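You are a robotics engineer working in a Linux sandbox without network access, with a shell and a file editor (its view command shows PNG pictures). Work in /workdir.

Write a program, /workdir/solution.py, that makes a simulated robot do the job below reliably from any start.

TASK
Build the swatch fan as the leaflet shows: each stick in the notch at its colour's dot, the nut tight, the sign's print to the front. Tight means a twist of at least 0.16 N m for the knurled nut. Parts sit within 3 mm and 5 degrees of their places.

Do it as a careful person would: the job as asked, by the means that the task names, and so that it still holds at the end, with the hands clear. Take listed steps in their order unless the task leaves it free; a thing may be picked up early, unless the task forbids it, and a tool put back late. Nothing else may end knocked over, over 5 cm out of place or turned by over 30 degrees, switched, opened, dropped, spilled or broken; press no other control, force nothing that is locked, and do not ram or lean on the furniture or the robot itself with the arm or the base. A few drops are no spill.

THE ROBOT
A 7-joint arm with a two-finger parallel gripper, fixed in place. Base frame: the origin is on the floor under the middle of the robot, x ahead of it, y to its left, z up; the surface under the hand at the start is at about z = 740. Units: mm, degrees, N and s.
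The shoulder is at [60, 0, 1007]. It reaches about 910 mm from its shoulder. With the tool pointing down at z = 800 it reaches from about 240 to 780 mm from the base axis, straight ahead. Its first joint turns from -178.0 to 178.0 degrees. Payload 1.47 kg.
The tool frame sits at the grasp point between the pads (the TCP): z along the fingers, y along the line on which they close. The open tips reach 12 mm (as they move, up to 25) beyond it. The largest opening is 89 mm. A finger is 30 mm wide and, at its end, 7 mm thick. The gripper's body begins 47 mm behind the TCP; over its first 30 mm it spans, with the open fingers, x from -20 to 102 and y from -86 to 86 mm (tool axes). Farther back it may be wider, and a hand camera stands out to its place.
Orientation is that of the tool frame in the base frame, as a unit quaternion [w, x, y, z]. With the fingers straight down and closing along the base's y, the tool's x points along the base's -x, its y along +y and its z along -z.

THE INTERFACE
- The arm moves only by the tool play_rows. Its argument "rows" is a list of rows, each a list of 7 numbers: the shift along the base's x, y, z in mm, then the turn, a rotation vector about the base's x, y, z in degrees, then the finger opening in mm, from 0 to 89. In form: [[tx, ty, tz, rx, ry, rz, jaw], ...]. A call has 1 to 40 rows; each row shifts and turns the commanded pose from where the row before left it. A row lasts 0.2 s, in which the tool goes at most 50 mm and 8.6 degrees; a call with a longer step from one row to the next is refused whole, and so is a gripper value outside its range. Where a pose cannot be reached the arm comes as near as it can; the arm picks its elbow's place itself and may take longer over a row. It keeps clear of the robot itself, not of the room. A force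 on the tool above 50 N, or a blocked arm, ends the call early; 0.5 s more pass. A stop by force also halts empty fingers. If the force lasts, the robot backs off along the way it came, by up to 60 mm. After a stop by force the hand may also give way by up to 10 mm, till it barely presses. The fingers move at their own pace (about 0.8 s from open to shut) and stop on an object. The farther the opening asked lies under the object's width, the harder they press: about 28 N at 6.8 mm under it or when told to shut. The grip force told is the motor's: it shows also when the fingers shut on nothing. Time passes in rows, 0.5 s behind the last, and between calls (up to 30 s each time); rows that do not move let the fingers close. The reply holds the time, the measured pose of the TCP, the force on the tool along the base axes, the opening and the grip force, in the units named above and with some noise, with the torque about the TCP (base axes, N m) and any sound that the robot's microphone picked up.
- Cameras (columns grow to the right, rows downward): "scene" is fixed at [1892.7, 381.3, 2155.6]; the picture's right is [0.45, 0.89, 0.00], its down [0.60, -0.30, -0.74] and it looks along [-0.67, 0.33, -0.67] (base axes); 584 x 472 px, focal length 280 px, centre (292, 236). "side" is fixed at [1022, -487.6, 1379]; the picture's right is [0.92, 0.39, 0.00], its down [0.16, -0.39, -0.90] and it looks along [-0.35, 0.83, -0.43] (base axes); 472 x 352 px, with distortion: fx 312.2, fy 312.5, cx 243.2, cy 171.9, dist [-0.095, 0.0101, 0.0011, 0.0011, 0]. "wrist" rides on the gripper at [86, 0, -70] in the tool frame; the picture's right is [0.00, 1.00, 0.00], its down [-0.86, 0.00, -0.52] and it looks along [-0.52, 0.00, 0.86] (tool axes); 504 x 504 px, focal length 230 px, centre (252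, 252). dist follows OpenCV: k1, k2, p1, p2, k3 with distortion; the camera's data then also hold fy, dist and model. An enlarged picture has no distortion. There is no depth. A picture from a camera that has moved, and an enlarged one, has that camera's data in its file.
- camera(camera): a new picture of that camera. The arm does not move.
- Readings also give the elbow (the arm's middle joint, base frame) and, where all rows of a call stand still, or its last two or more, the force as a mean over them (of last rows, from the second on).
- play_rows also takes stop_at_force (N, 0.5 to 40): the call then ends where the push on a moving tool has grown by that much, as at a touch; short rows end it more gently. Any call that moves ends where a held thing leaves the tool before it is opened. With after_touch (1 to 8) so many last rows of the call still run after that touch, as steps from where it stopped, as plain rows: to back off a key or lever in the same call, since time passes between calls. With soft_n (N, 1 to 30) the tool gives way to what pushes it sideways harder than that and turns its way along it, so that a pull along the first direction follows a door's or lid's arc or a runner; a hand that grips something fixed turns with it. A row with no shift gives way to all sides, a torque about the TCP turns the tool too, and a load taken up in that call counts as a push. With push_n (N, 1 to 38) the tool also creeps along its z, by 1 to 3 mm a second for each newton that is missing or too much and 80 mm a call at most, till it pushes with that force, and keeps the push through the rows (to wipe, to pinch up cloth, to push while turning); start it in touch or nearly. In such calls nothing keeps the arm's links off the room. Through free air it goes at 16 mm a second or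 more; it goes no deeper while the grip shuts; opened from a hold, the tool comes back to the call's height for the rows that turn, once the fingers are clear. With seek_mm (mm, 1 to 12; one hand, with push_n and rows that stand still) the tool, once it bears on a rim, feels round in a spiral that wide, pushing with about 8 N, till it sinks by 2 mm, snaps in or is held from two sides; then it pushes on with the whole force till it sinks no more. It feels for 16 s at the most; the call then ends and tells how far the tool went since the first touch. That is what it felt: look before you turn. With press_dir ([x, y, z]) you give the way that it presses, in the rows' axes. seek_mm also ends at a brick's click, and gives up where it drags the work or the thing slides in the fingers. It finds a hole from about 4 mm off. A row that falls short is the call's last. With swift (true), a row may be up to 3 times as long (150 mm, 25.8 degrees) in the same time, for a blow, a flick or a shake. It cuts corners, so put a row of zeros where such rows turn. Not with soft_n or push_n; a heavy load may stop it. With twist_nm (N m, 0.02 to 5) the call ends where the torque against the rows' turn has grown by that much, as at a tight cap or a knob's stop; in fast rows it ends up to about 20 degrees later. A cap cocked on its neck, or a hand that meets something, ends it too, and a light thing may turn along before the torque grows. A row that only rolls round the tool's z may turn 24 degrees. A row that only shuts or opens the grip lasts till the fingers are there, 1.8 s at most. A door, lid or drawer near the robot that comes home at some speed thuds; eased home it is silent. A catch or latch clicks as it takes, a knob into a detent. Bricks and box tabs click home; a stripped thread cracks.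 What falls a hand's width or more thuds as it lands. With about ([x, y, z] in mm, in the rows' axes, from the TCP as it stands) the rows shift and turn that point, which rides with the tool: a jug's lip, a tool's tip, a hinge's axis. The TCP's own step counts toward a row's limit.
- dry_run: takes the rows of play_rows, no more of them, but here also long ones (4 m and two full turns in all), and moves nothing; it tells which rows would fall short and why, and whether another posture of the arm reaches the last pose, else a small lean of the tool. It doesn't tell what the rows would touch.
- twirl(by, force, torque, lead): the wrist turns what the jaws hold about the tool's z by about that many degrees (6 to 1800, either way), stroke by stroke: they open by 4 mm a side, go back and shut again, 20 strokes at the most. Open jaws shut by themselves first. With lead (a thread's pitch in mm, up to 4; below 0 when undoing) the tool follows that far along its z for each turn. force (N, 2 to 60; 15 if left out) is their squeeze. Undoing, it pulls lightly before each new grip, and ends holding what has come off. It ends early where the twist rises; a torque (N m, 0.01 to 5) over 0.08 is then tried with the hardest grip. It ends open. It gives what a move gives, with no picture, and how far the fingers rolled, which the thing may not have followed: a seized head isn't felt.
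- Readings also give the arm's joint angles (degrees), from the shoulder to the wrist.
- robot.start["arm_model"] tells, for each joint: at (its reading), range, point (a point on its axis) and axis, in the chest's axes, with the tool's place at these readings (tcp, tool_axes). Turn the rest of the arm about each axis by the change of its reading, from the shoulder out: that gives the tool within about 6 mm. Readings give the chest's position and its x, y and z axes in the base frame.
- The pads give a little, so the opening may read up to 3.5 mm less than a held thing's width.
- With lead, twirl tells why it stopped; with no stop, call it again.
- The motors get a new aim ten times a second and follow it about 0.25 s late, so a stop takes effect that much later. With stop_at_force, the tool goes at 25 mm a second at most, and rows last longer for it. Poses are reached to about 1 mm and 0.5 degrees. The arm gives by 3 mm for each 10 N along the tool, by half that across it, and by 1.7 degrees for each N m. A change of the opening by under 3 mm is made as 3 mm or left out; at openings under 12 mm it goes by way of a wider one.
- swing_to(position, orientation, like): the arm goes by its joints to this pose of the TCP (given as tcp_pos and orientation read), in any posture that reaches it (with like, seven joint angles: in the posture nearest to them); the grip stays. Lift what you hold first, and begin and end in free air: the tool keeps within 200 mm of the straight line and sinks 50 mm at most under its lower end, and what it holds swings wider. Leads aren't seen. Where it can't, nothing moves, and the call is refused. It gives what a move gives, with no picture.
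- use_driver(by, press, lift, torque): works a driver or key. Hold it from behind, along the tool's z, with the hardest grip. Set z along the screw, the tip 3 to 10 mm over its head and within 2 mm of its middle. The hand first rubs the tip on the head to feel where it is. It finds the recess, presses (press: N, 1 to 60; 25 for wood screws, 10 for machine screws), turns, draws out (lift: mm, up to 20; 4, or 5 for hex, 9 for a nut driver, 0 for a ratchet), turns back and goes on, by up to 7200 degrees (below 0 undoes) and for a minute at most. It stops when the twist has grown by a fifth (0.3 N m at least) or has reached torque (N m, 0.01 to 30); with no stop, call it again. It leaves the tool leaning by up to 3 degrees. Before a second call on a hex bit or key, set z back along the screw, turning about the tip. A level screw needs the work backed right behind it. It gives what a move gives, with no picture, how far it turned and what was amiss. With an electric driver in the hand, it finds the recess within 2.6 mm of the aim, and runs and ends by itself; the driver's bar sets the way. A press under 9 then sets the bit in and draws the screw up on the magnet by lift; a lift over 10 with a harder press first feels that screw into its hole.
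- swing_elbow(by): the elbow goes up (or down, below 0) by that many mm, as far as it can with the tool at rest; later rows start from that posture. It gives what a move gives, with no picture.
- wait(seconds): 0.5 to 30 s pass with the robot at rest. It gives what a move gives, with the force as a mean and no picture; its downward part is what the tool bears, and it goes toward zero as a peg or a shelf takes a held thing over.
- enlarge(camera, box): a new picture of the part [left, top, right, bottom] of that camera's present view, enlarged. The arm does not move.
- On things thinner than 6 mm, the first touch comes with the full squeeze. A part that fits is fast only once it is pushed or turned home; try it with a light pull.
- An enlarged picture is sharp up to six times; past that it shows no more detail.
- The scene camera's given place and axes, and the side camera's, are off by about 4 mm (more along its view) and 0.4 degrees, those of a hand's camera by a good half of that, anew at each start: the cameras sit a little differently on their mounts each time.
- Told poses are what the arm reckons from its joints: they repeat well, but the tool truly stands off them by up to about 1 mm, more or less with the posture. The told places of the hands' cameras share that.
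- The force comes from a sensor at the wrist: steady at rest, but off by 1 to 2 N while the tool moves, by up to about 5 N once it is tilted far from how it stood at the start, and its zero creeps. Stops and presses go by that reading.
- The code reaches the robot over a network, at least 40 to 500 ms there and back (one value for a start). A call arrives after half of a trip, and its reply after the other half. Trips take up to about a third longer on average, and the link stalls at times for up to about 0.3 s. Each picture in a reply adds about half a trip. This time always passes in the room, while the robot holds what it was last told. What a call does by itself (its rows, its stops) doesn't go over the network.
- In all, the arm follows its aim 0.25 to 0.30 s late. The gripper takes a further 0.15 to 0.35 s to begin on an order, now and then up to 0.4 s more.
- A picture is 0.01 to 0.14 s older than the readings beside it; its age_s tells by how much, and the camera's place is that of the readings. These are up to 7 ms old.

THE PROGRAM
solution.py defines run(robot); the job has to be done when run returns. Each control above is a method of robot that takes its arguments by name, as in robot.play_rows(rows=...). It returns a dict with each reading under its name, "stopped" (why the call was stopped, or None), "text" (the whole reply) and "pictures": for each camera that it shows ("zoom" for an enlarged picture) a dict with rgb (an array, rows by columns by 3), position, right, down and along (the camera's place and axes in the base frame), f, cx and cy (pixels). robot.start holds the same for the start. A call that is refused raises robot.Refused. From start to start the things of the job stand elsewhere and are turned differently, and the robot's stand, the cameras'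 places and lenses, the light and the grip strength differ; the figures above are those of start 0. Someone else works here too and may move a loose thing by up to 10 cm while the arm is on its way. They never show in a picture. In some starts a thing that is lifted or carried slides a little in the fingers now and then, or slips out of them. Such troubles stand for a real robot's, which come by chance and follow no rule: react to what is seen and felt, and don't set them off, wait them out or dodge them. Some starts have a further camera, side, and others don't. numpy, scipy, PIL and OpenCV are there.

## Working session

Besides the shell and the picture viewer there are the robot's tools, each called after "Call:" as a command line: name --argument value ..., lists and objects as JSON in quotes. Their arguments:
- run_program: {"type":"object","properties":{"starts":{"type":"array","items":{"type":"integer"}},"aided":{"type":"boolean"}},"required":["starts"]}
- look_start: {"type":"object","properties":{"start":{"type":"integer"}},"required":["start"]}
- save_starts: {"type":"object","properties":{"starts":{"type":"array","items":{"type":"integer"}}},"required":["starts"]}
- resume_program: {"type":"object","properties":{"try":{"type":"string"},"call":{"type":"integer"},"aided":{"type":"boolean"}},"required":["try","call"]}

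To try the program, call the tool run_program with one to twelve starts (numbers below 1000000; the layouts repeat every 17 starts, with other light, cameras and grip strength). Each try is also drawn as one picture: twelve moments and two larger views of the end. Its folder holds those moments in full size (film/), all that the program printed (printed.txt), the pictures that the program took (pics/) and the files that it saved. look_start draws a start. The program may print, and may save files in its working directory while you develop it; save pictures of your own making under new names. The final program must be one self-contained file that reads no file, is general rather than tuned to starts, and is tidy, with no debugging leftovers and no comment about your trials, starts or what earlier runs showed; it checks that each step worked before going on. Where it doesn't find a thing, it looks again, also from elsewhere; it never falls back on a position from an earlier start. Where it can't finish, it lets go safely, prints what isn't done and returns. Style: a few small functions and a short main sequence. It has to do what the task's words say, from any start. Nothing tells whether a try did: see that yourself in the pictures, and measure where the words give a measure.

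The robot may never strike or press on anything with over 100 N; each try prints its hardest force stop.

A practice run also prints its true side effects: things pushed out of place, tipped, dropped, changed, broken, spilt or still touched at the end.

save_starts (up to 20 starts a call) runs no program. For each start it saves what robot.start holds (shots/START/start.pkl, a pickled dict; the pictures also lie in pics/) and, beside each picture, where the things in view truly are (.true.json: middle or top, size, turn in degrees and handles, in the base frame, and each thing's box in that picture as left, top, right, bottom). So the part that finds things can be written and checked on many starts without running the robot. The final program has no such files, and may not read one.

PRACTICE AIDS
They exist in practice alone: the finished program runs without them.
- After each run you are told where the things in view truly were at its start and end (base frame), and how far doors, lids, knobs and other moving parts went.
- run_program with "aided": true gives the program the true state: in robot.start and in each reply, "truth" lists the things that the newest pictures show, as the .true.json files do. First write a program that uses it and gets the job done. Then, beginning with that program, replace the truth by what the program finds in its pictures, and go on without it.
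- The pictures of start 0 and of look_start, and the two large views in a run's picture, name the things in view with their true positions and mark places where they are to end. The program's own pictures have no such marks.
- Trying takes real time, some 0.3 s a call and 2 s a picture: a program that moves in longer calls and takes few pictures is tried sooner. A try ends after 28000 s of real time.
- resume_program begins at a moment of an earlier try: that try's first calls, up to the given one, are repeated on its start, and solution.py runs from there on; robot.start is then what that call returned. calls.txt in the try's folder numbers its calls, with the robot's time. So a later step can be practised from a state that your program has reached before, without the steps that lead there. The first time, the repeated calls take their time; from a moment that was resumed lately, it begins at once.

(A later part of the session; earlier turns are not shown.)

```bash
cd /workdir; cat src/h_take.py src/i_mount.py src/rec.py mains/first.py mains/nut.py dv.py
```

```text
# ------------------------------------------------------------------ taking things

Held = namedtuple("Held", "kind grip source plain")     # grip: its pose in the tool frame; plain: fit to be mounted


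def opening(kind):
    return kind.width + 12


def hover(bench, hand, extra=0.0):
    """The pose back along the fingers from which the hand may travel."""
    return hand @ frame((0, 0, (bench.travel + extra - hand[2, 3]) / hand[2, 2]))


def clutter(above, hand, kind):
    """How many edges lie where the open fingertips would come down."""
    sides = np.arange(2, 17, 2) + kind.width / 2
    spots = carry(hand, list(product(range(-14, 15, 2), np.r_[sides, -sides], (TIP,))))
    return np.linalg.norm(sample(above.lines, above.pixels(spots)[None]), axis=2).mean()


def grasp_for(bench, kind, sighting, shunned=()):
    """The best pose of the hand that takes a thing, and whether it can be mounted from there."""
    pose, on_side = sighting.pose, slant(sighting.pose) > 45
    heading, outward = bearing(pose[:3, 2 if on_side else 0]), bench.arm.outward(pose)
    if on_side:
        place = carry(pose, kind.middle) + (0, 0, -4)
    else:
        place = carry(pose, (52 if kind is STICK else 0, 0, -kind.bite))
    any_yaw = kind not in (STICK, SIGN) and not on_side
    above, options = sighting.view.from_above(place[2], 1.0) if any_yaw else None, []
    for turn, lean in product(range(0, 360, 15 if any_yaw else 180), (0, 12, 24, 34)):
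        hand = hand_at(place + (0, 0, 3 * np.sin(np.radians(lean))), heading + turn, lean) @ frame((0, 0, -TIP))
        roll = (heading + turn - outward) % 360 - 180
        plain = kind is SIGN or not (lean or on_side or (kind is STICK and turn))
        far = np.linalg.norm(place[:2] - bench.arm.shoulder[:2]) > 520
        cost = lean / 8 + (not plain) + abs(roll) / 900 + 0.5 * far * (not lean) * max(0, np.cos(np.radians(roll)))
        cost += 0.3 * blocked(bench, hand, opening(kind)) + (3 * clutter(above, hand, kind) if any_yaw else 0)
        cost += sum(abs(hand[:3, 1] @ other[:3, 1]) ** 4 for other in shunned)
        options.append((cost, hand, plain))
    for _, hand, plain in sorted(options, key=lambda option: option[0]):
        if all(bench.arm.posture(pose) is not None for pose in (hand, hover(bench, hand))):
            return hand, plain
    return None, False


def locate(bench, kind, notch):
    """Goes above a thing and sights it from close by; where it is not, it looks around and then all over."""
    sweeps = 0
    for _ in range(9):
        sighting = bench.likeliest(kind, notch)
        if sighting is None:
            if sweeps == 2:
                break
            bench.sweep()
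            sweeps += 1
            continue
        middle, on_side = carry(sighting.pose, kind.middle), slant(sighting.pose) > 45
        hand, _ = grasp_for(bench, kind, sighting, bench.shunned)
        bench.forget(kind, sighting.pose, notch)
        if hand is not None:
            bench.arm.swing(hover(bench, hand))
            bench.arm.grip(opening(kind))
            view = bench.look(middle, kind.size + 16)
            found = [close for close in bench.spot(view, kind, on_side) if close.notch == notch and close.share > 0.6]
            log('sight', kind.name, notch, sighting.share, middle, [(round(f.share, 2), f.pose[:3, 3], round(bearing(f.pose[:3, 0]), 1)) for f in found[:2]])  #DEV
            if found:
                return found[0]
            bench.look_over(middle)
        bench.misses[kind.name].append(middle)
    raise Trouble("it is not to be found within reach")


def holding(bench, kind):
    return max(kind.width - 4, 0.7) < bench.arm.reading["grip_width"] < kind.width + 1.5


def lift(bench, kind, extra=0.0):
    arm = bench.arm
    arm.move(shifted(arm.pose, z=16), pace=4)
    arm.move(hover(bench, arm.pose, max(kind.height - kind.bite, 0) + extra))
    if not holding(bench, kind):
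        raise Trouble("it is not in the fingers")


def take(bench, kind, notch):
    """Finds a thing, grips it and lifts it."""
    arm, sighting = bench.arm, locate(bench, kind, notch)
    hand, plain = grasp_for(bench, kind, sighting, bench.shunned)
    bench.last_place = carry(sighting.pose, kind.middle)
    if hand is None:
        raise Trouble("it lies out of reach")
    if np.linalg.norm(turn_between(arm.pose, hand)) > 12:
        arm.swing(hover(bench, hand))
    for goal, pace, touch in ((shifted(hand, z=kind.bite + 14), 5, 5), (hand, 1.6, 3), (hand, 1.0, 4)):
        if np.linalg.norm(goal[:3, 3] - arm.pose[:3, 3]) > 1.5 and not arm.move(goal, pace=pace, touch=touch):
            if arm.reading["force"][2] > 1:
                arm.move(shifted(arm.pose, z=1.2))
                break
    if arm.pose[2, 3] - hand[2, 3] > kind.bite - min(kind.height / 2, 3):
        bench.shunned.append(hand)
        raise Trouble("something is in the fingers' way")
    arm.grip(max(kind.width - 8, 0))
    pose = sighting.pose if kind in (STICK, SIGN) or slant(sighting.pose) > 45 else level(sighting.pose[:3, 3], bearing(hand[:3, 1]) - 90)
    grip = np.linalg.inv(arm.pose) @ pose
    grip[1, 3] = 0
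    if not holding(bench, kind):
        raise Trouble("the fingers missed it")
    bench.held = Held(kind, grip, arm.pose, plain)
    if kind is STICK:
        bench.free_places.append(upright(pose))
    lift(bench, kind, 0 if plain else 40)


def let_go(bench, hand):
    """Lowers what the hand holds till it reaches a pose or touches, and opens the fingers."""
    arm, kind = bench.arm, bench.held.kind
    if arm.move(shifted(hand, z=14), pace=5, touch=5):
        arm.move(hand, pace=1.6, touch=3)
    arm.grip(kind.width + 8)
    bench.last_place, bench.held = carry(arm.pose @ bench.held.grip, kind.middle), None
    arm.move(shifted(arm.pose, z=20), pace=5)
    arm.move(hover(bench, arm.pose))


def set_aside(bench):
    """Puts a thing that is awkwardly held where it can be taken plainly; a ring on its side is tipped onto its face."""
    arm, (kind, grip, source, _) = bench.arm, bench.held
    if kind is STICK:
        places = sorted(bench.free_places[:-1], key=lambda place: np.linalg.norm(place[:3, 3] - source[:3, 3]))
        places = [place for place in places if arm.posture(hand_at(carry(place, (60, 0, 20)), bearing(place[:3, 0]))) is not None]
        hands = [place @ np.linalg.inv(grip) for place in places]
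    else:
        lean = 55 if slant(source @ grip) > 45 else slant(source)
        hands = []
        for x, turn in product((-76, 76), (0, 45, -45, 90, -90)):
            spot = carry(bench.stand, (x, -36, kind.size if lean == 55 else kind.height / 2))
            hand = hand_at((0, 0, 0), bearing(spot - arm.shoulder) + 180 + turn, lean)
            hands.append(shifted(hand, *(spot - carry(hand @ grip, kind.middle) - (0, 0, 4))))
        hands.sort(key=lambda hand: blocked(bench, shifted(hand, z=6), opening(kind)))
    for hand in hands:
        high = shifted(hand, z=bench.travel + 40 - hand[2, 3])
        if arm.posture(hand) is not None and arm.posture(high) is not None:
            arm.swing(high)
            let_go(bench, hand)
            bench.look_over(bench.last_place)
            return
    raise Trouble("there is no place to set it down")


def fetch(bench, kind, notch=None):
    """Takes a thing so that it can be mounted."""
    for _ in range(4):
        take(bench, kind, notch)
        if bench.held.plain:
            return
        set_aside(bench)
    raise Trouble("it does not come to lie handily")


def measure_held(bench):
    """Sees how the thing sits in the fingers now."""
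    arm, (kind, grip, _, _) = bench.arm, bench.held
    if not holding(bench, kind):
        raise Trouble("it is not in the fingers")
    expected, shape = arm.pose @ grip, stick_shape(34) if kind is STICK else kind.shape
    view = bench.look(carry(expected, (6, 0, 0) if kind is STICK else (0, 0, 0)), kind.width / 2 + 16)
    starts = [expected] + [pose for _, pose in matches(view.from_above(expected[2, 3], 0.3), shape, [expected], 2)]
    slack = (2, 1, 2, 0, 1, 0.7 if kind is STICK else 0)
    pose, share = max((fit([view], shape, start, slack, 1.0) for start in starts), key=lambda result: result[1])
    change = np.linalg.inv(expected) @ pose  #DEV
    log('  held', share, change[:3, 3], turn_between(np.eye(4), change))  #DEV
    if share < 0.4:
        raise Trouble("it cannot be made out in the fingers")
    bench.held = bench.held._replace(grip=np.linalg.inv(arm.pose) @ pose)


# ------------------------------------------------------------------ building

def seat_of(bench, kind, bottom, notch):
    """The pose of a part whose underside is that high over the plate; a ring is turned as suits the wrist."""
    if kind is STICK:
        return bench.stand @ level((0, 0, bottom + kind.height), notch_angle(notch))
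    outward = bench.arm.outward(bench.stand) - bearing(bench.stand[:3, 0])
    yaw = next(yaw for yaw in (90, 130, 50, 170, 10) if abs((yaw - outward) % 360 - 180) < 130)
    return bench.stand @ level((0, 0, bottom + kind.height), yaw)


def hand_for(bench, bottom, notch):
    return seat_of(bench, bench.held.kind, bottom, notch) @ np.linalg.inv(bench.held.grip)


def onto_post(bench, notch, depth):
    """Brings the hole of what the hand holds over the post, and that far down it."""
    arm = bench.arm
    arm.swing(hand_for(bench, POST + 16, notch))
    for _ in range(4):
        measure_held(bench)
        check_stand(bench)
        arm.move(hand_for(bench, POST + 8, notch), pace=4)
        arm.move(hand_for(bench, POST + 3, notch), pace=2.5)
        arm.move(hand_for(bench, POST - depth, notch), pace=1, touch=2.5)
        reached = arm.pose[2, 3] - hand_for(bench, POST, notch)[2, 3]
        log('  entry', reached, arm.pose[:3, 3] - hand_for(bench, POST - depth, notch)[:3, 3], arm.reading['force'])  #DEV
        if reached < -0.6 * depth:
            return
        arm.move(shifted(arm.pose, z=16 - reached), pace=5)
    raise Trouble("its hole does not find the post")


def seated(bench, kind, bottom, notch):
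    """Whether the camera sees a part in its place."""
    seat = seat_of(bench, kind, bottom, notch)
    view = bench.look(carry(seat, (35 if kind is STICK else 0, 0, 0)), 55 if kind is STICK else 30)
    pose, share = fit([view], kind.shape, seat, (1, 1, 2, 1, 1, 2 if kind is STICK else 0), 1.5)
    off = np.linalg.inv(seat) @ pose
    log('  seated', share, off[:3, 3], turn_between(np.eye(4), off))  #DEV
    return share > 0.4 and np.linalg.norm(off[:3, 3]) < 2.5 and np.linalg.norm(turn_between(seat, pose)) < 4


def mount(bench, kind, bottom, notch=None):
    """Threads a part onto the post and leaves it with its underside that high over the plate."""
    arm = bench.arm
    fetch(bench, kind, notch)
    onto_post(bench, notch, 6)
    end = hand_for(bench, bottom + max(kind.bite - kind.height, 0) + 0.7, notch)
    if arm.pose[2, 3] > end[2, 3] + 9:
        arm.move(shifted(end, z=8), pace=5, touch=6)
    arm.move(end, pace=1.6, touch=3)
    log('  down', arm.pose[:3, 3] - end[:3, 3], arm.reading['force'])  #DEV
    arm.grip(kind.width + 7)
    bench.held = None
    arm.move(shifted(arm.pose, z=8), pace=4)
    arm.rise(bench.travel)
    if not seated(bench, kind, bottom, notch):
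        log('  NOT SEATED')  #DEV




import pickle as _pk, time as _tm
_LOG=open('log.txt','w')
def log(*a): print(*a,file=_LOG,flush=True)
class Rec:
    def __init__(s,r):
        s.r=r; s.start=r.start; s.Refused=r.Refused; s.n=0; s.f=open('calls.pkl','wb'); s.t0=_tm.time(); s.dump('start',{},r.start)
    def dump(s,name,kw,out):
        o=dict(out); o['pictures']={}
        for k,v in out.get('pictures',{}).items():
            fn=f'p{s.n:04d}_{k}.png'; cv2.imwrite(fn,v['rgb'][:,:,::-1]); o['pictures'][k]={**{a:b for a,b in v.items() if a!='rgb'},'file':fn}
        _pk.dump((s.n,name,kw,o),s.f); s.f.flush()
    def __getattr__(s,name):
        def call(**kw):
            s.n+=1
            short={k:(v if k!='rows' else (len(v),np.round(np.sum(v,0)[:6],1).tolist(),v[-1][6])) for k,v in kw.items() if k not in('orientation','like','position','camera')}
            try: out=getattr(s.r,name)(**kw)
            except s.Refused as e: log(f'#{s.n}',name,kw if name=='swing_to' else short,'REFUSED',e); raise
            s.dump(name,kw,out)
            if 'tcp_pos' in out:
                extra=[l for l in out['text'].split('\n') if l.split(':')[0] not in('time','tcp_pos','orientation','force','mean force','torque','grip_width','finger_force','joint angles','elbow','chest position','chest axes',"joints allow a turn about the tool's z of")]
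                log(f'#{s.n}',f"{out['time']}s/{_tm.time()-s.t0:.0f}",name,short,out['tcp_pos'],[int(j) for j in out['joint angles']],'F',out['force'],'w',out['grip_width'],out['finger_force'],' | '.join(extra)[:400])
            else: log(f'#{s.n}',name,short)
            return out
        return call
def checkpoint(bench,name):
    _pk.dump({k:getattr(bench,k) for k in ('mount','table','stand','tints','free_places','mounted','sweeps')}|{'held':bench.held and (bench.held.kind.name,)+tuple(bench.held[1:]),'jaw':bench.arm.jaw,'ov':[v.n for v in bench.overviews]},open(f'ck{bench.robot.n}.pkl','wb')); log('==',name,'@',bench.robot.n)
_pic=Bench.picture
def _picture(s,*a):
    v=_pic(s,*a); v.n=s.robot.n; return v
Bench.picture=_picture
def restore(robot,d,n,state=None):
    d='/workdir/runs/'+d; cs=[]
    with open(d+'/calls.pkl','rb') as f:
        while True:
            try: cs.append(_pk.load(f))
            except EOFError: break
    def pic(p): return dict(p,rgb=cv2.imread(d+'/'+p['file'])[:,:,::-1].copy())
    now=robot.wait(seconds=0.5); st=dict(cs[0][3]); st['pictures']={k:pic(v) for k,v in st['pictures'].items()}
    robot.start=st; b=Bench(robot)
    state=state or _pk.load(open(f'{d}/ck{n}.pkl','rb'))
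    for k in ('mount','table','stand','tints','free_places','mounted','sweeps'): setattr(b,k,state.get(k,getattr(b,k)))
    for m,name,kw,o in cs:
        if 'tcp_pos' in o: b.arm.reading=o
        if m in state.get('ov',()): b.overviews.append(view_of(pic(o['pictures']['zoom']),b.arm.pose,max(b.arm.reading['grip_width'],0),b.mount)); b.overviews[-1].n=m
    b.arm.reading=now; b.arm.jaw=state['jaw']
    if state['held']: b.held=Held({k.name:k for k in (COLLAR,STICK,DISC,WASHER,NUT,SIGN)}[state['held'][0]],*state['held'][1:])
    return b
np.set_printoptions(precision=2,suppress=True,linewidth=170,legacy='1.25')
def run(robot):
    np.set_printoptions(precision=2,suppress=True,linewidth=170,legacy='1.25')
    robot=Rec(robot); bench=Bench(robot)
    find_stand(bench); measure_stand(bench)
    log('== collar'); mount(bench,COLLAR,0)
    for k in range(12):
        log('== stick',k); mount(bench,STICK,SEAT+4*k,k); bench.mounted+=1
    log('== disc'); mount(bench,DISC,60)
    bench.sightings['washer']=[]; bench.likeliest(WASHER)
    for p in bench.free_places: bench.forget(WASHER,p)
    log('== washer'); mount(bench,WASHER,65)
    log('== nut'); fetch(bench,NUT)
def run(robot):
    robot=Rec(robot)
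    g=frame((0,0,TIP-10),(0,180,0))
    b=restore(robot,'011_start16',0,dict(mount=np.array([4.6,-1.69,-0.8,-0.03,-0.17,-0.11]),table=739.7,stand=level((544.78,312.97,753.7),143.47),mounted=12,jaw=17.8,held=('nut',g,np.eye(4),True)))
    arm=b.arm
    arm.swing(hand_for(b,POST+16,None)); measure_held(b); check_stand(b); log(b.held.grip[:3,3])
    arm.move(hand_for(b,POST+8,None),pace=4); arm.move(hand_for(b,POST+3,None),pace=2.5)
    arm.move(hand_for(b,POST-10,None),pace=0.6,touch=2.5)
    log('reached',arm.pose[2,3]-hand_for(b,POST,None)[2,3])
    b.look(carry(b.stand,(0,0,POST)),35)
    for k in range(3):
        arm.reading=robot.twirl(by=1800,force=15,torque=0.25,lead=1.0); log(arm.reading['text'])
        b.look(carry(b.stand,(0,0,POST)),35)
import pickle, cv2, numpy as np, sys, time
from ld import calls, pic
from mont import mont
import glob
for f in sorted(glob.glob('/workdir/src/[a-y]_*.py')): exec(compile(open(f).read(),f,'exec'))
CAM=np.eye(4); CAM[:3,3]=(86,0,-70); CAM[:3,:3]=Rotation.from_matrix(np.array([[0,1,0],[-0.8572,0,-0.515],[-0.515,0,0.8572]]).T).as_matrix()
def old(f,mount,jaw=0):
    d=pickle.load(open(f,'rb')); told=frame(d['position']); told[:3,:3]=np.array([d['right'],d['down'],d['along']]).T
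    return view_of(d,told@np.linalg.inv(CAM),jaw,mount)
def pose_of(o):
    p=frame(o['tcp_pos']); p[:3,:3]=Rotation.from_quat(np.roll(o['orientation'],-1)).as_matrix(); return p
def views_of(d,mount,only=None):
    out={}; last=None
    for n,name,kw,o in calls(d):
        if 'tcp_pos' in o: last=o
        if name=='enlarge' and (only is None or n in only):
            v=view_of(pic(d,o['pictures']['zoom']),pose_of(last),last['grip_width'],mount); v.hand=pose_of(last); v.n=n; out[n]=v
    return out
def draw(v,items,k=1,text='',crop=None):
    im=np.clip(v.rgb,0,255).astype(np.uint8)[:,:,::-1].copy(); im[v.clear==0]=im[v.clear==0]//2+np.array([60,0,0],np.uint8)
    im=cv2.resize(im,None,fx=k,fy=k,interpolation=cv2.INTER_CUBIC)
    for shape,pose in items:
        px,_=v.outline(visible(shape,pose,v.pose[:3,3]),pose)
        for p in px: cv2.circle(im,tuple(np.rint(np.clip((p+.5)*k-.5,-999,9999)*16).astype(int)),14,(0,0,255),-1,cv2.LINE_AA,4)
    if crop is not None:
        c=(v.pixels(crop[0])+.5)*k; r=int(crop[1]*v.scale(crop[0])*k); im=cv2.getRectSubPix(im,(2*r,2*r),(float(c[0]),float(c[1])))
        im=cv2.resize(im,(300,300))
    cv2.putText(im,text,(3,14),0,0.45,(0,255,0),1)
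    return im
def truth(d,first=True):
    th={}
    for n,name,kw,o in calls(d):
        t=o.get('truth',[]); t=t if isinstance(t,list) else t.get('things',[])
        for x in t:
            if not first or x['name'] not in th: th[x['name']]=x
    return th
np.set_printoptions(precision=2,suppress=True,linewidth=170)
def offsets(v,shape,pose,reach):
    e,spots,n,st=trace(v,shape,pose,reach)
    p0=v.pixels(carry(pose,e[:,:3])); p1=v.pixels(carry(pose,e[:,:3]+0.1*e[:,6:9]))
    gain=((p1-p0)*n).sum(1)*10
    return e,((spots-p0)*n).sum(1)/gain,st
```

View /workdir/start0/pics/000_side.png

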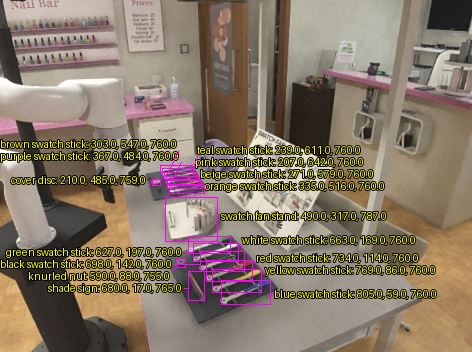

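```bash
cd /workdir; ls runs; ls runs/011_start16 | head -20; ls runs/010_start3 | head; cat t9.py | head -50; cat t10.py t11.py t12.py | head -150; nproc; free -g
```

```text
002_start4
003_start4
004_start4
005_start4
006_start4
007_start4
008_start4
009_start0
009_start1
009_start10
009_start12
009_start13
009_start15
009_start16
009_start2
009_start3
009_start5
009_start7
009_start9
010_start15
010_start16
010_start3
010_start7
011_start16
011_start7
012_start16
calls.pkl
calls.txt
film.png
log.txt
p0000_scene.png
p0000_side.png
p0000_wrist.png
p0004_zoom.png
p0005_zoom.png
p0007_zoom.png
p0008_zoom.png
p0010_zoom.png
p0011_zoom.png
p0013_zoom.png
p0014_zoom.png
p0016_zoom.png
p0017_zoom.png
p0019_zoom.png
p0020_zoom.png
p0022_zoom.png
calls.pkl
calls.txt
film.png
log.txt
p0000_scene.png
p0000_side.png
p0000_wrist.png
p0004_zoom.png
p0005_zoom.png
p0007_zoom.png
from dv import *
vs=views_of('runs/012_start16',np.array([4.6,-1.69,-0.8,-0.03,-0.17,-0.11])); ims=[]
for n,z in ((3,863.9),(8,841.6),(10,838),(12,835),(14,834.5)):
    v=vs[n]; g=level((545,313,z))
    st=[g]+[p for _,p in matches(v.from_above(z,0.3),NUT.shape,[g],2)]
    p,s=max((fit([v],NUT.shape,x,(1,1,3,1,1,0),1.5) for x in st),key=lambda r:r[1]); print(n,p[:3,3],s,slant(p))
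    ims.append(draw(v,[(NUT.shape,p)],0.75,str(n)))
mont(ims,'v/a.png',5,None,False)
from dv import *
for d,mount,c in (('011_start7',[2.,-3.52,-0.58,-0.15,0.02,0.02],(348,207,751)),('010_start3',[1.53,-0.63,0.84,-0.02,-0.13,-0.04],(52,557,750)),('010_start15',[-2.5,-0.67,3.11,-0.31,0.19,0.17],(264,303,746))):
    vs=views_of('runs/'+d,np.array(mount),range(0,27) if '7' in d else None); t0=time.time(); T=[];F=[]
    for n,v in vs.items():
        for s,p in find(v,COLLAR,740,True):
            m=carry(p,COLLAR.middle)
            if not -4<p[2,3]-752<26: continue
            ab=v.from_above(756,1.0) if s>0.3 else None
            if s<0.3: continue
            ring=lambda r,z=0: carry(p,np.c_[arc(r,count=20)[:,:2],np.full(20,z)])
            face,hole=v.colour(ring(7)),v.colour(ring(1.2))
            (T if np.linalg.norm(m[:2]-c[:2])<8 else F).append((round(s,2),n,m.round(0),round(slant(p)),round(bearing(p[:3,2])),'bl',round(blemish(ab,COLLAR,p),2),face.round(0),hole.round(0)))
    print(d,round(time.time()-t0))
    for r in T: print('  T',*r)
    for r in sorted(F,key=lambda r:-r[0])[:4]: print('  F',*r)
vs=views_of('runs/012_start16',np.array([4.6,-1.69,-0.8,-0.03,-0.17,-0.11])); v=vs[3]
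for h in (9,10,10.5,11,12): print(h,fit([v],ring_shape(12.9,3.2,h),level((545.5,313.1,864)),(1,1,2,1,1,0),1)[1])
from dv import *
names='white beige yellow orange red pink purple blue teal green brown black'.split()
out=[]
for d,mount,st in (('011_start16',[4.6,-1.69,-0.8,-0.03,-0.17,-0.11],((544.78,312.97,753.7),143.47)),('011_start7',[2.,-3.52,-0.58,-0.15,0.02,0.02],((470.62,-41.53,752),-12.69)),('010_start3',[1.53,-0.63,0.84,-0.02,-0.13,-0.04],((418.13,318.31,753.7),-49.51)),('010_start15',[-2.5,-0.67,3.11,-0.31,0.19,0.17],((491.78,269.35,753.4),-150.31))):
    vs=views_of('runs/'+d,np.array(mount)); th=truth('runs/'+d); stand=level(*st)
    cal=[v for n,v in vs.items() if 29<n<38][-4:]
    tints=np.array([dot_tint(cal,stand,k) for k in range(12)])
    for n,v in vs.items():
        for sc,p in find(v,STICK,740):
            c=carry(p,(63.5,0,0)); near=min((k for k in th if 'stick' in k),key=lambda k:np.linalg.norm(c[:2]-th[k]['centre'][:2])); dd=np.linalg.norm(c[:2]-th[near]['centre'][:2])
            if dd<10 and sc>0.6 and not(d=='011_start16' and near.startswith('white') and n>80):
                get=lambda pts: sample(v.rgb,v.pixels(carry(p,pts))[None])[0]
                band=list(product(range(62,98,3),(-1.5,1.5),(0,))); white=list(product(range(6,22,2),(-2,2),(0,))); tip=list(product(range(108,131,3),(-3,0,3),(2,)))
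                if v.shows(carry(p,band+white+tip)): out.append((d,n,names.index(near.split()[0]),get(band),get(tip),get(white),tints))
pickle.dump(out,open('colours.pkl','wb'))
import pickle, numpy as np
out=pickle.load(open('colours.pkl','rb')); print(len(out))
def ev(name,f,w=0.5):
    m=[]
    for d,n,k,band,tip,white,tints in out:
        g=tints-np.log((f(band,tip)+10)/(np.median(white,0)+10)); e=np.linalg.norm(g-w*g.mean(1,keepdims=True),axis=1)
        o=np.delete(e,k); m.append((o.min()-e[k],d[4:],n,k,int(np.argsort(e)[0 if e.argmin()!=k else 1])))
    m.sort(); print(name,w,[(round(float(a),2),*r) for a,*r in m[:6]])
for w in (0.5,0.7):
    ev('band',lambda b,t:np.median(b,0),w); ev('tip',lambda b,t:np.median(t,0),w); ev('both',lambda b,t:np.median(np.r_[b,t],0),w); ev('p30',lambda b,t:np.percentile(np.r_[b,t],30,0),w)
2
               total        used        free      shared  buff/cache   available
Mem:               3           0           3           0           0           3
Swap:              0           0           0
```

```bash
cd /workdir; grep -v '^#' runs/011_start16/log.txt | grep -v '^  ' | cut -c1-170 | tail -42; grep -n 'enlarge' runs/011_start16/log.txt | awk '{print $1}' | tr '\n' ' ' | cut -c1-1500; cat mont.py ld.py
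```

```text
stand 0.8640101334537689 [0.77 0.56 0.55]
calib 0.7314357028645864 [544.79 312.97 753.71] 143.474615969399 [ 4.52 -1.67 -0.81 -0.03 -0.15 -0.1 ]
calib 0.7291838267951756 [544.78 312.97 753.7 ] 143.47808608621236 [ 4.6  -1.69 -0.8  -0.03 -0.17 -0.11] [[-0.0, 0.02, -0.18], [0.04, 0.03, 0.11], [0.02, -0.01, 0.3], [0.
== collar
sight collar None 0.9316052514176755 [142.82 515.32 753.27] [(0.89, array([142.8 , 515.71, 759.65]), -1.1)]
== stick 0
sight stick 0 0.9410542341465071 [295.54 549.18 763.29] []
sight stick 0 0.8203834431949453 [718.37 142.04 766.76] [(0.84, array([678.02,  97.5 , 761.55]), 46.8)]
== stick 1
sight stick 1 0.9390670363393007 [297.01 550.12 762.49] [(0.84, array([257.5 , 500.81, 761.49]), 51.2)]
== stick 2
sight stick 2 0.8112709785635484 [816.21  51.9  765.95] [(0.85, array([777.79,   5.82, 761.93]), 46.9)]
sight stick 2 0.9152230314191738 [721.34 143.04 762.97] [(0.85, array([677.57,  97.14, 762.22]), 46.4)]
== stick 3
sight stick 3 0.8540903094168008 [366.65 494.22 762.45] [(0.82, array([327.69, 444.53, 761.73]), 51.2)]
== stick 4
sight stick 4 0.7903914150934778 [785.57  82.13 763.33] [(0.84, array([744.72,  36.35, 761.76]), 46.9)]
sight stick 4 0.8516331723103171 [720.51 143.09 763.12] [(0.83, array([677.18,  97.  , 762.09]), 46.9)]
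== stick 5
sight stick 5 0.9751846283081526 [225.46 603.79 768.5 ] [(0.82, array([187.4 , 557.35, 761.  ]), 51.2)]
== stick 6
sight stick 6 0.7856956758952764 [402.4  464.61 765.25] [(0.85, array([362.45, 416.49, 761.48]), 51.2)]
== stick 7
sight stick 7 0.7501783226144526 [852.27  20.94 761.25] [(0.86, array([810.74, -24.93, 762.21]), 47.0)]
sight stick 7 0.8223416291290201 [720.73 142.04 763.43] [(0.85, array([677.13,  95.68, 762.14]), 46.9)]
== stick 8
sight stick 8 0.9513391428014955 [262.14 578.05 762.55] [(0.84, array([222.3 , 529.05, 761.42]), 51.2)]
== stick 9
sight stick 9 0.9025182376891979 [688.96 174.02 763.39] [(0.86, array([645.23, 128.23, 761.97]), 46.9)]
== stick 10
sight stick 10 0.8566351683338105 [331.94 522.12 762.95] [(0.9, array([292.25, 472.88, 761.62]), 51.2)]
== stick 11
sight stick 11 0.8557976738883177 [754.01 112.22 759.06] [(0.93, array([710.8 ,  66.64, 762.12]), 46.8)]
== disc
sight cover disc None 0.9402174101507921 [245.47 450.61 761.03] [(0.95, array([246.85, 450.93, 762.03]), -0.5)]
== washer
sight washer None 0.9490072257644712 [308.38 401.3  761.69] [(0.88, array([309.51, 401.24, 762.38]), 0.1)]
== nut
sight nut None 0.8952860143243963 [647.89  52.89 753.99] [(0.84, array([647.42,  52.19, 762.28]), -1.2)]
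4:#4 5:#5 7:#7 8:#8 10:#10 11:#11 13:#13 14:#14 16:#16 17:#17 19:#19 20:#20 22:#22 23:#23 25:#25 26:#26 29:#29 32:#31 34:#33 36:#35 38:#37 48:#44 57:#52 59:#53 71:#62 76:#65 81:#69 85:#73 93:#80 95:#81 107:#90 112:#93 120:#100 122:#101 134:#110 139:#113 155:#128 158:#131 166:#138 168:#139 180:#148 186:#152 195:#160 197:#161 209:#170 214:#173 230:#188 233:#191 241:#198 243:#199 255:#208 261:#212 270:#220 272:#221 284:#230 291:#235 301:#244 303:#245 315:#254 321:#258 338:#274 341:#277 349:#284 351:#285 363:#294 368:#297 376:#304 378:#305 390:#314 395:#317 403:#324 405:#325 417:#334 423:#338 432:#346 434:#347 446:#356 452:#360 460:#367 462:#368 474:#377 479:#380 488:#388 490:#389 502:#398 507:#401 516:#409 518:#410 529:#418 534:#421 
import sys, cv2, numpy as np
def mont(files, out, cols=3, size=None, label=True):
    ims=[]
    for f in files:
        im=cv2.imread(f) if isinstance(f,str) else f.copy()
        if size: 
            k=size/max(im.shape[:2]); im=cv2.resize(im,None,fx=k,fy=k,interpolation=cv2.INTER_AREA if k<1 else cv2.INTER_CUBIC)
        if label and isinstance(f,str): cv2.putText(im,f[-28:],(3,14),0,0.45,(0,0,255),1)
        ims.append(im)
    h=max(i.shape[0] for i in ims); w=max(i.shape[1] for i in ims)
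    rows=(len(ims)+cols-1)//cols
    M=np.zeros((rows*h,cols*w,3),np.uint8)
    for k,i in enumerate(ims): M[k//cols*h:k//cols*h+i.shape[0],k%cols*w:k%cols*w+i.shape[1]]=i
    cv2.imwrite(out,M)
if __name__=='__main__':
    mont(sys.argv[4:],sys.argv[1],int(sys.argv[2]),int(sys.argv[3]) or None)
import pickle, cv2, numpy as np, os
def calls(d):
    out=[]
    with open(d+'/calls.pkl','rb') as f:
        while True:
            try: out.append(pickle.load(f))
            except EOFError: break
    return out
def pic(d,p):
    q=dict(p); q['rgb']=cv2.imread(d+'/'+p['file'])[:,:,::-1].copy(); return q
```

```bash
cd /workdir; R=runs/011_start16; python3 mont.py v/a.png 4 330 $R/p0044_zoom.png $R/p0380_zoom.png $R/p0401_zoom.png $R/p0421_zoom.png $R/p0388_zoom.png $R/p0398_zoom.png $R/p0418_zoom.png runs/012_start16/p0014_zoom.png $R/p0007_zoom.png $R/p0008_zoom.png $R/p0010_zoom.png $R/p0011_zoom.png
```

```text
(no output)
```

View /workdir/v/a.png

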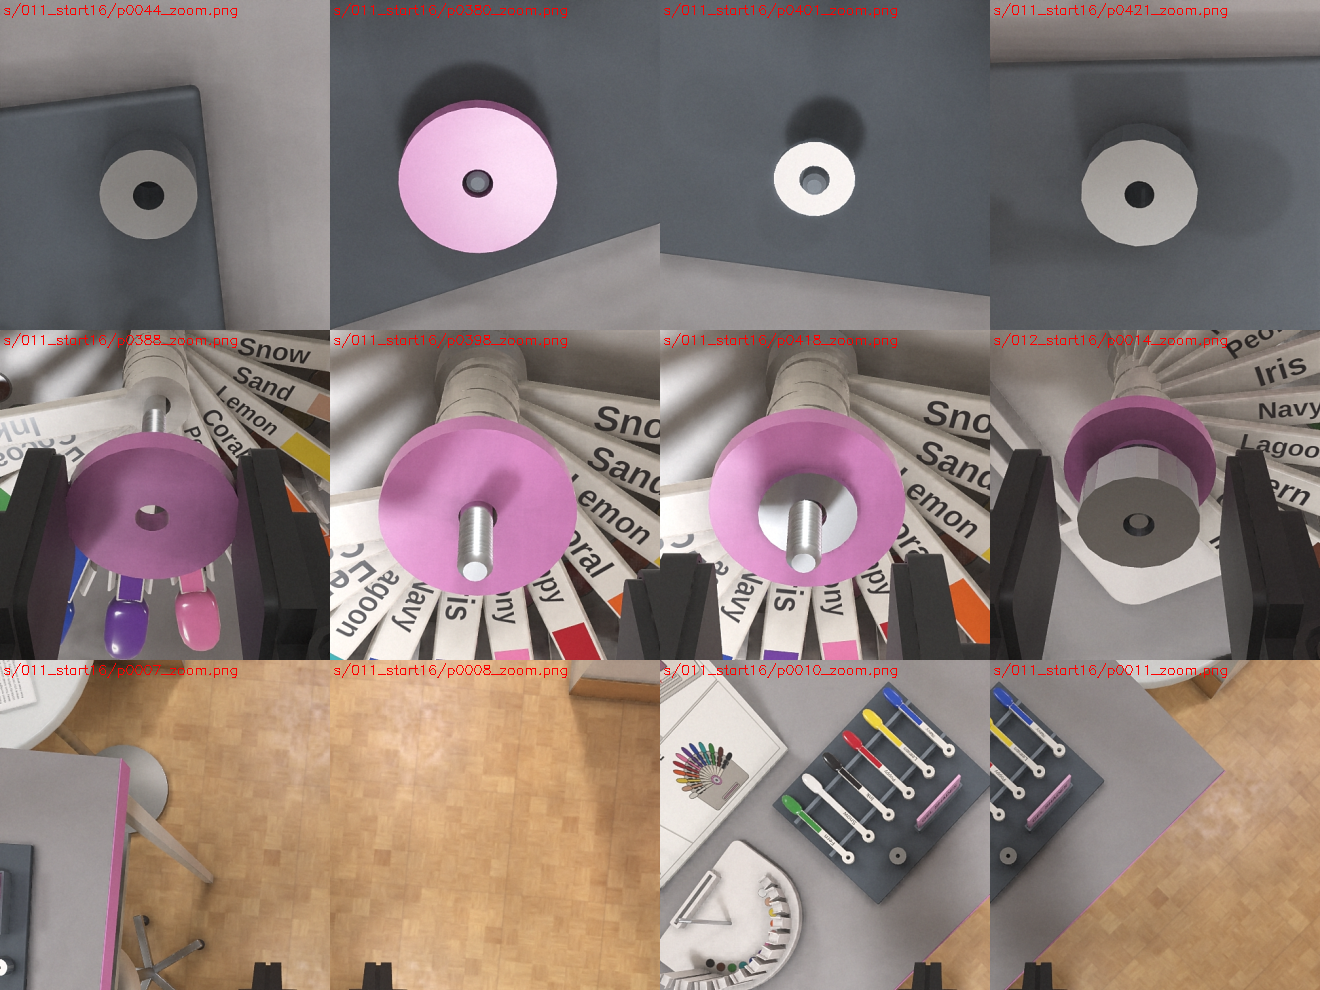

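```bash
cd /workdir; timeout 500 python3 t10.py; grep '  stand' runs/011_start16/log.txt | cut -c1-60 | tr '\n' ';'; grep -v '^#' runs/012_start16/log.txt | cut -c1-220 | tail -32
```

```text
011_start7 37
  T 0.67 16 [346. 206. 749.] 38 -176 bl 0.33 [109. 109. 108.] [24. 25. 25.]
  T 0.66 17 [347. 206. 749.] 38 -177 bl 0.33 [122. 123. 122.] [27. 28. 28.]
  T 0.83 26 [348. 204. 749.] 39 -177 bl 0.09 [130. 129. 128.] [25. 26. 25.]
  F 0.78 26 [344. 197. 752.] 74 89 bl 0.1 [129. 128. 127.] [25. 26. 25.]
  F 0.65 11 [901. -96. 748.] 21 111 bl 0.04 [163. 164. 160.] [124. 125. 122.]
  F 0.55 11 [902.  62. 753.] 86 -176 bl 0.05 [194. 121. 168.] [156. 121. 143.]
  F 0.53 16 [337. 203. 753.] 85 23 bl 0.35 [109. 109. 108.] [24. 25. 25.]
010_start3 41
  T 0.55 55 [ 51. 558. 751.] 90 -43 bl 0.66 [111. 111. 112.] [62. 62. 64.]
  F 0.56 17 [518. 113. 749.] 32 110 bl 0.1 [117. 113. 110.] [23. 22. 22.]
  F 0.53 26 [521. 112. 748.] 11 148 bl 0.22 [235. 233. 235.] [52. 51. 53.]
  F 0.47 14 [347.  80. 756.] 76 48 bl 0.59 [168. 120. 143.] [169. 122. 145.]
  F 0.47 16 [137. 548. 755.] 78 -34 bl 0.38 [237. 232. 226.] [77. 76. 71.]
010_start15 41
  T 0.78 13 [269. 299. 748.] 4 -130 bl 0.1 [93. 98. 99.] [21. 24. 24.]
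  T 0.7 13 [264. 303. 755.] 77 -43 bl 0.06 [93. 98. 99.] [21. 24. 25.]
  T 0.56 16 [263. 302. 748.] 22 -2 bl 0.42 [234. 246. 251.] [42. 52. 59.]
  T 0.66 26 [267. 298. 750.] 69 119 bl 0.04 [103. 107. 109.] [19. 21. 22.]
  T 0.67 43 [268. 303. 743.] 23 -170 bl 0.01 [ 96. 103. 104.] [46. 48. 48.]
  T 0.74 52 [265. 303. 746.] 0 122 bl 0.32 [135. 150. 158.] [36. 37. 36.]
  F 0.56 17 [632.  21. 755.] 83 118 bl 0.3 [200. 209. 209.] [68. 75. 78.]
  F 0.45 22 [224. 491. 748.] 27 -17 bl 0.32 [148. 153. 149.] [23. 27. 28.]
  F 0.44 20 [633.  23. 754.] 87 132 bl 0.43 [200. 210. 209.] [65. 71. 72.]
  F 0.43 7 [597.  10. 748.] 45 -110 bl 0.23 [216. 232. 238.] [75. 87. 93.]
9 0.8679957919049512
10 0.9218239252809107
10.5 0.8752529550967058
11 0.8548761771291224
12 0.8518237274440155
  stand 0.7258760112240373 [0.3  0.15 0.  ] -0.0750329104925;  stand 0.6881485862496383 [-0.06  0.1   0.  ] 0.05804942997;  stand 0.6621804009578556 [-0.05  0.17  0.  ] 0.00701146143;  stand 0.640097677122582 [ 0.33 -0.37  0.  ] -0.00112431001;  stand 0.5932068371737041 [-0.05  0.07  0.  ] 0.02549823908;  stand 0.5963821887211194 [0.01 0.07 0.  ] -0.0300701457449;  stand 0.5621404474005136 [ 0.22 -0.44  0.  ] -0.0107296955;  stand 0.5438166465401874 [-0.23  0.08  0.  ] 0.01709371446;  stand 0.5183546713984679 [-0.15  0.02  0.  ] -0.0690578479;  stand 0.48864143932372495 [ 0.13 -0.38  0.  ] -0.008090388;  stand 0.4742570448785864 [-0.03  0.3   0.  ] -0.0263692295;  stand 0.42759284241671186 [-0.25 -0.22  0.  ] 0.0326325156;  stand 0.3896951404960515 [-0.18 -0.11  0.  ] -0.0052420325;  stand 0.40104206389825103 [0.44 0.5  0.  ] 0.0534529341643;  stand 0.45669798537092937 [0.04 0.03 0.  ] -0.042875235927;chest axes: [[1.0, 0.0, 0.0], [0.0, 1.0, 0.0], [0.0, 0.0, 1.0]]
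fingers rolled: 1110.0
strokes: 7
time: 1005.6
tcp_pos: [545.4, 313.5, 852.4]
orientation: [0.001, -0.196, 0.981, -0.002]
force: [0.3, 0.1, 0.0]
mean force: [0.39, 0.04, -0.07]
torque: [-0.02, 0.06, -0.01]
grip_width: 37.2
finger_force: 0.0
joint angles: [64.2, 32.9, -37.4, 98.9, 23.1, 56.1, 175.6]
elbow: [172.9, 161.0, 1230.0]
chest position: [-0.0, -0.1, 1006.7]
chest axes: [[1.0, 0.0, 0.0], [0.0, 1.0, 0.0], [0.0, 0.0, 1.0]]
fingers rolled: 900.0
strokes: 6
time: 1031.3
tcp_pos: [545.1, 313.1, 852.5]
orientation: [0.0, 0.842, -0.54, 0.002]
force: [0.2, 0.2, -0.2]
mean force: [0.16, 0.19, -0.21]
torque: [-0.04, 0.02, -0.01]
grip_width: 36.3
finger_force: 0.1
joint angles: [46.9, 28.2, -16.3, 99.6, 9.3, 53.5, 92.2]
elbow: [196.1, 123.9, 1241.1]
chest position: [-0.0, -0.1, 1006.7]
chest axes: [[1.0, 0.0, 0.0], [0.0, 1.0, 0.0], [0.0, 0.0, 1.0]]
fingers rolled: 125.0
strokes: 3
stopped: the twist at the wrist rose to the torque asked for
```

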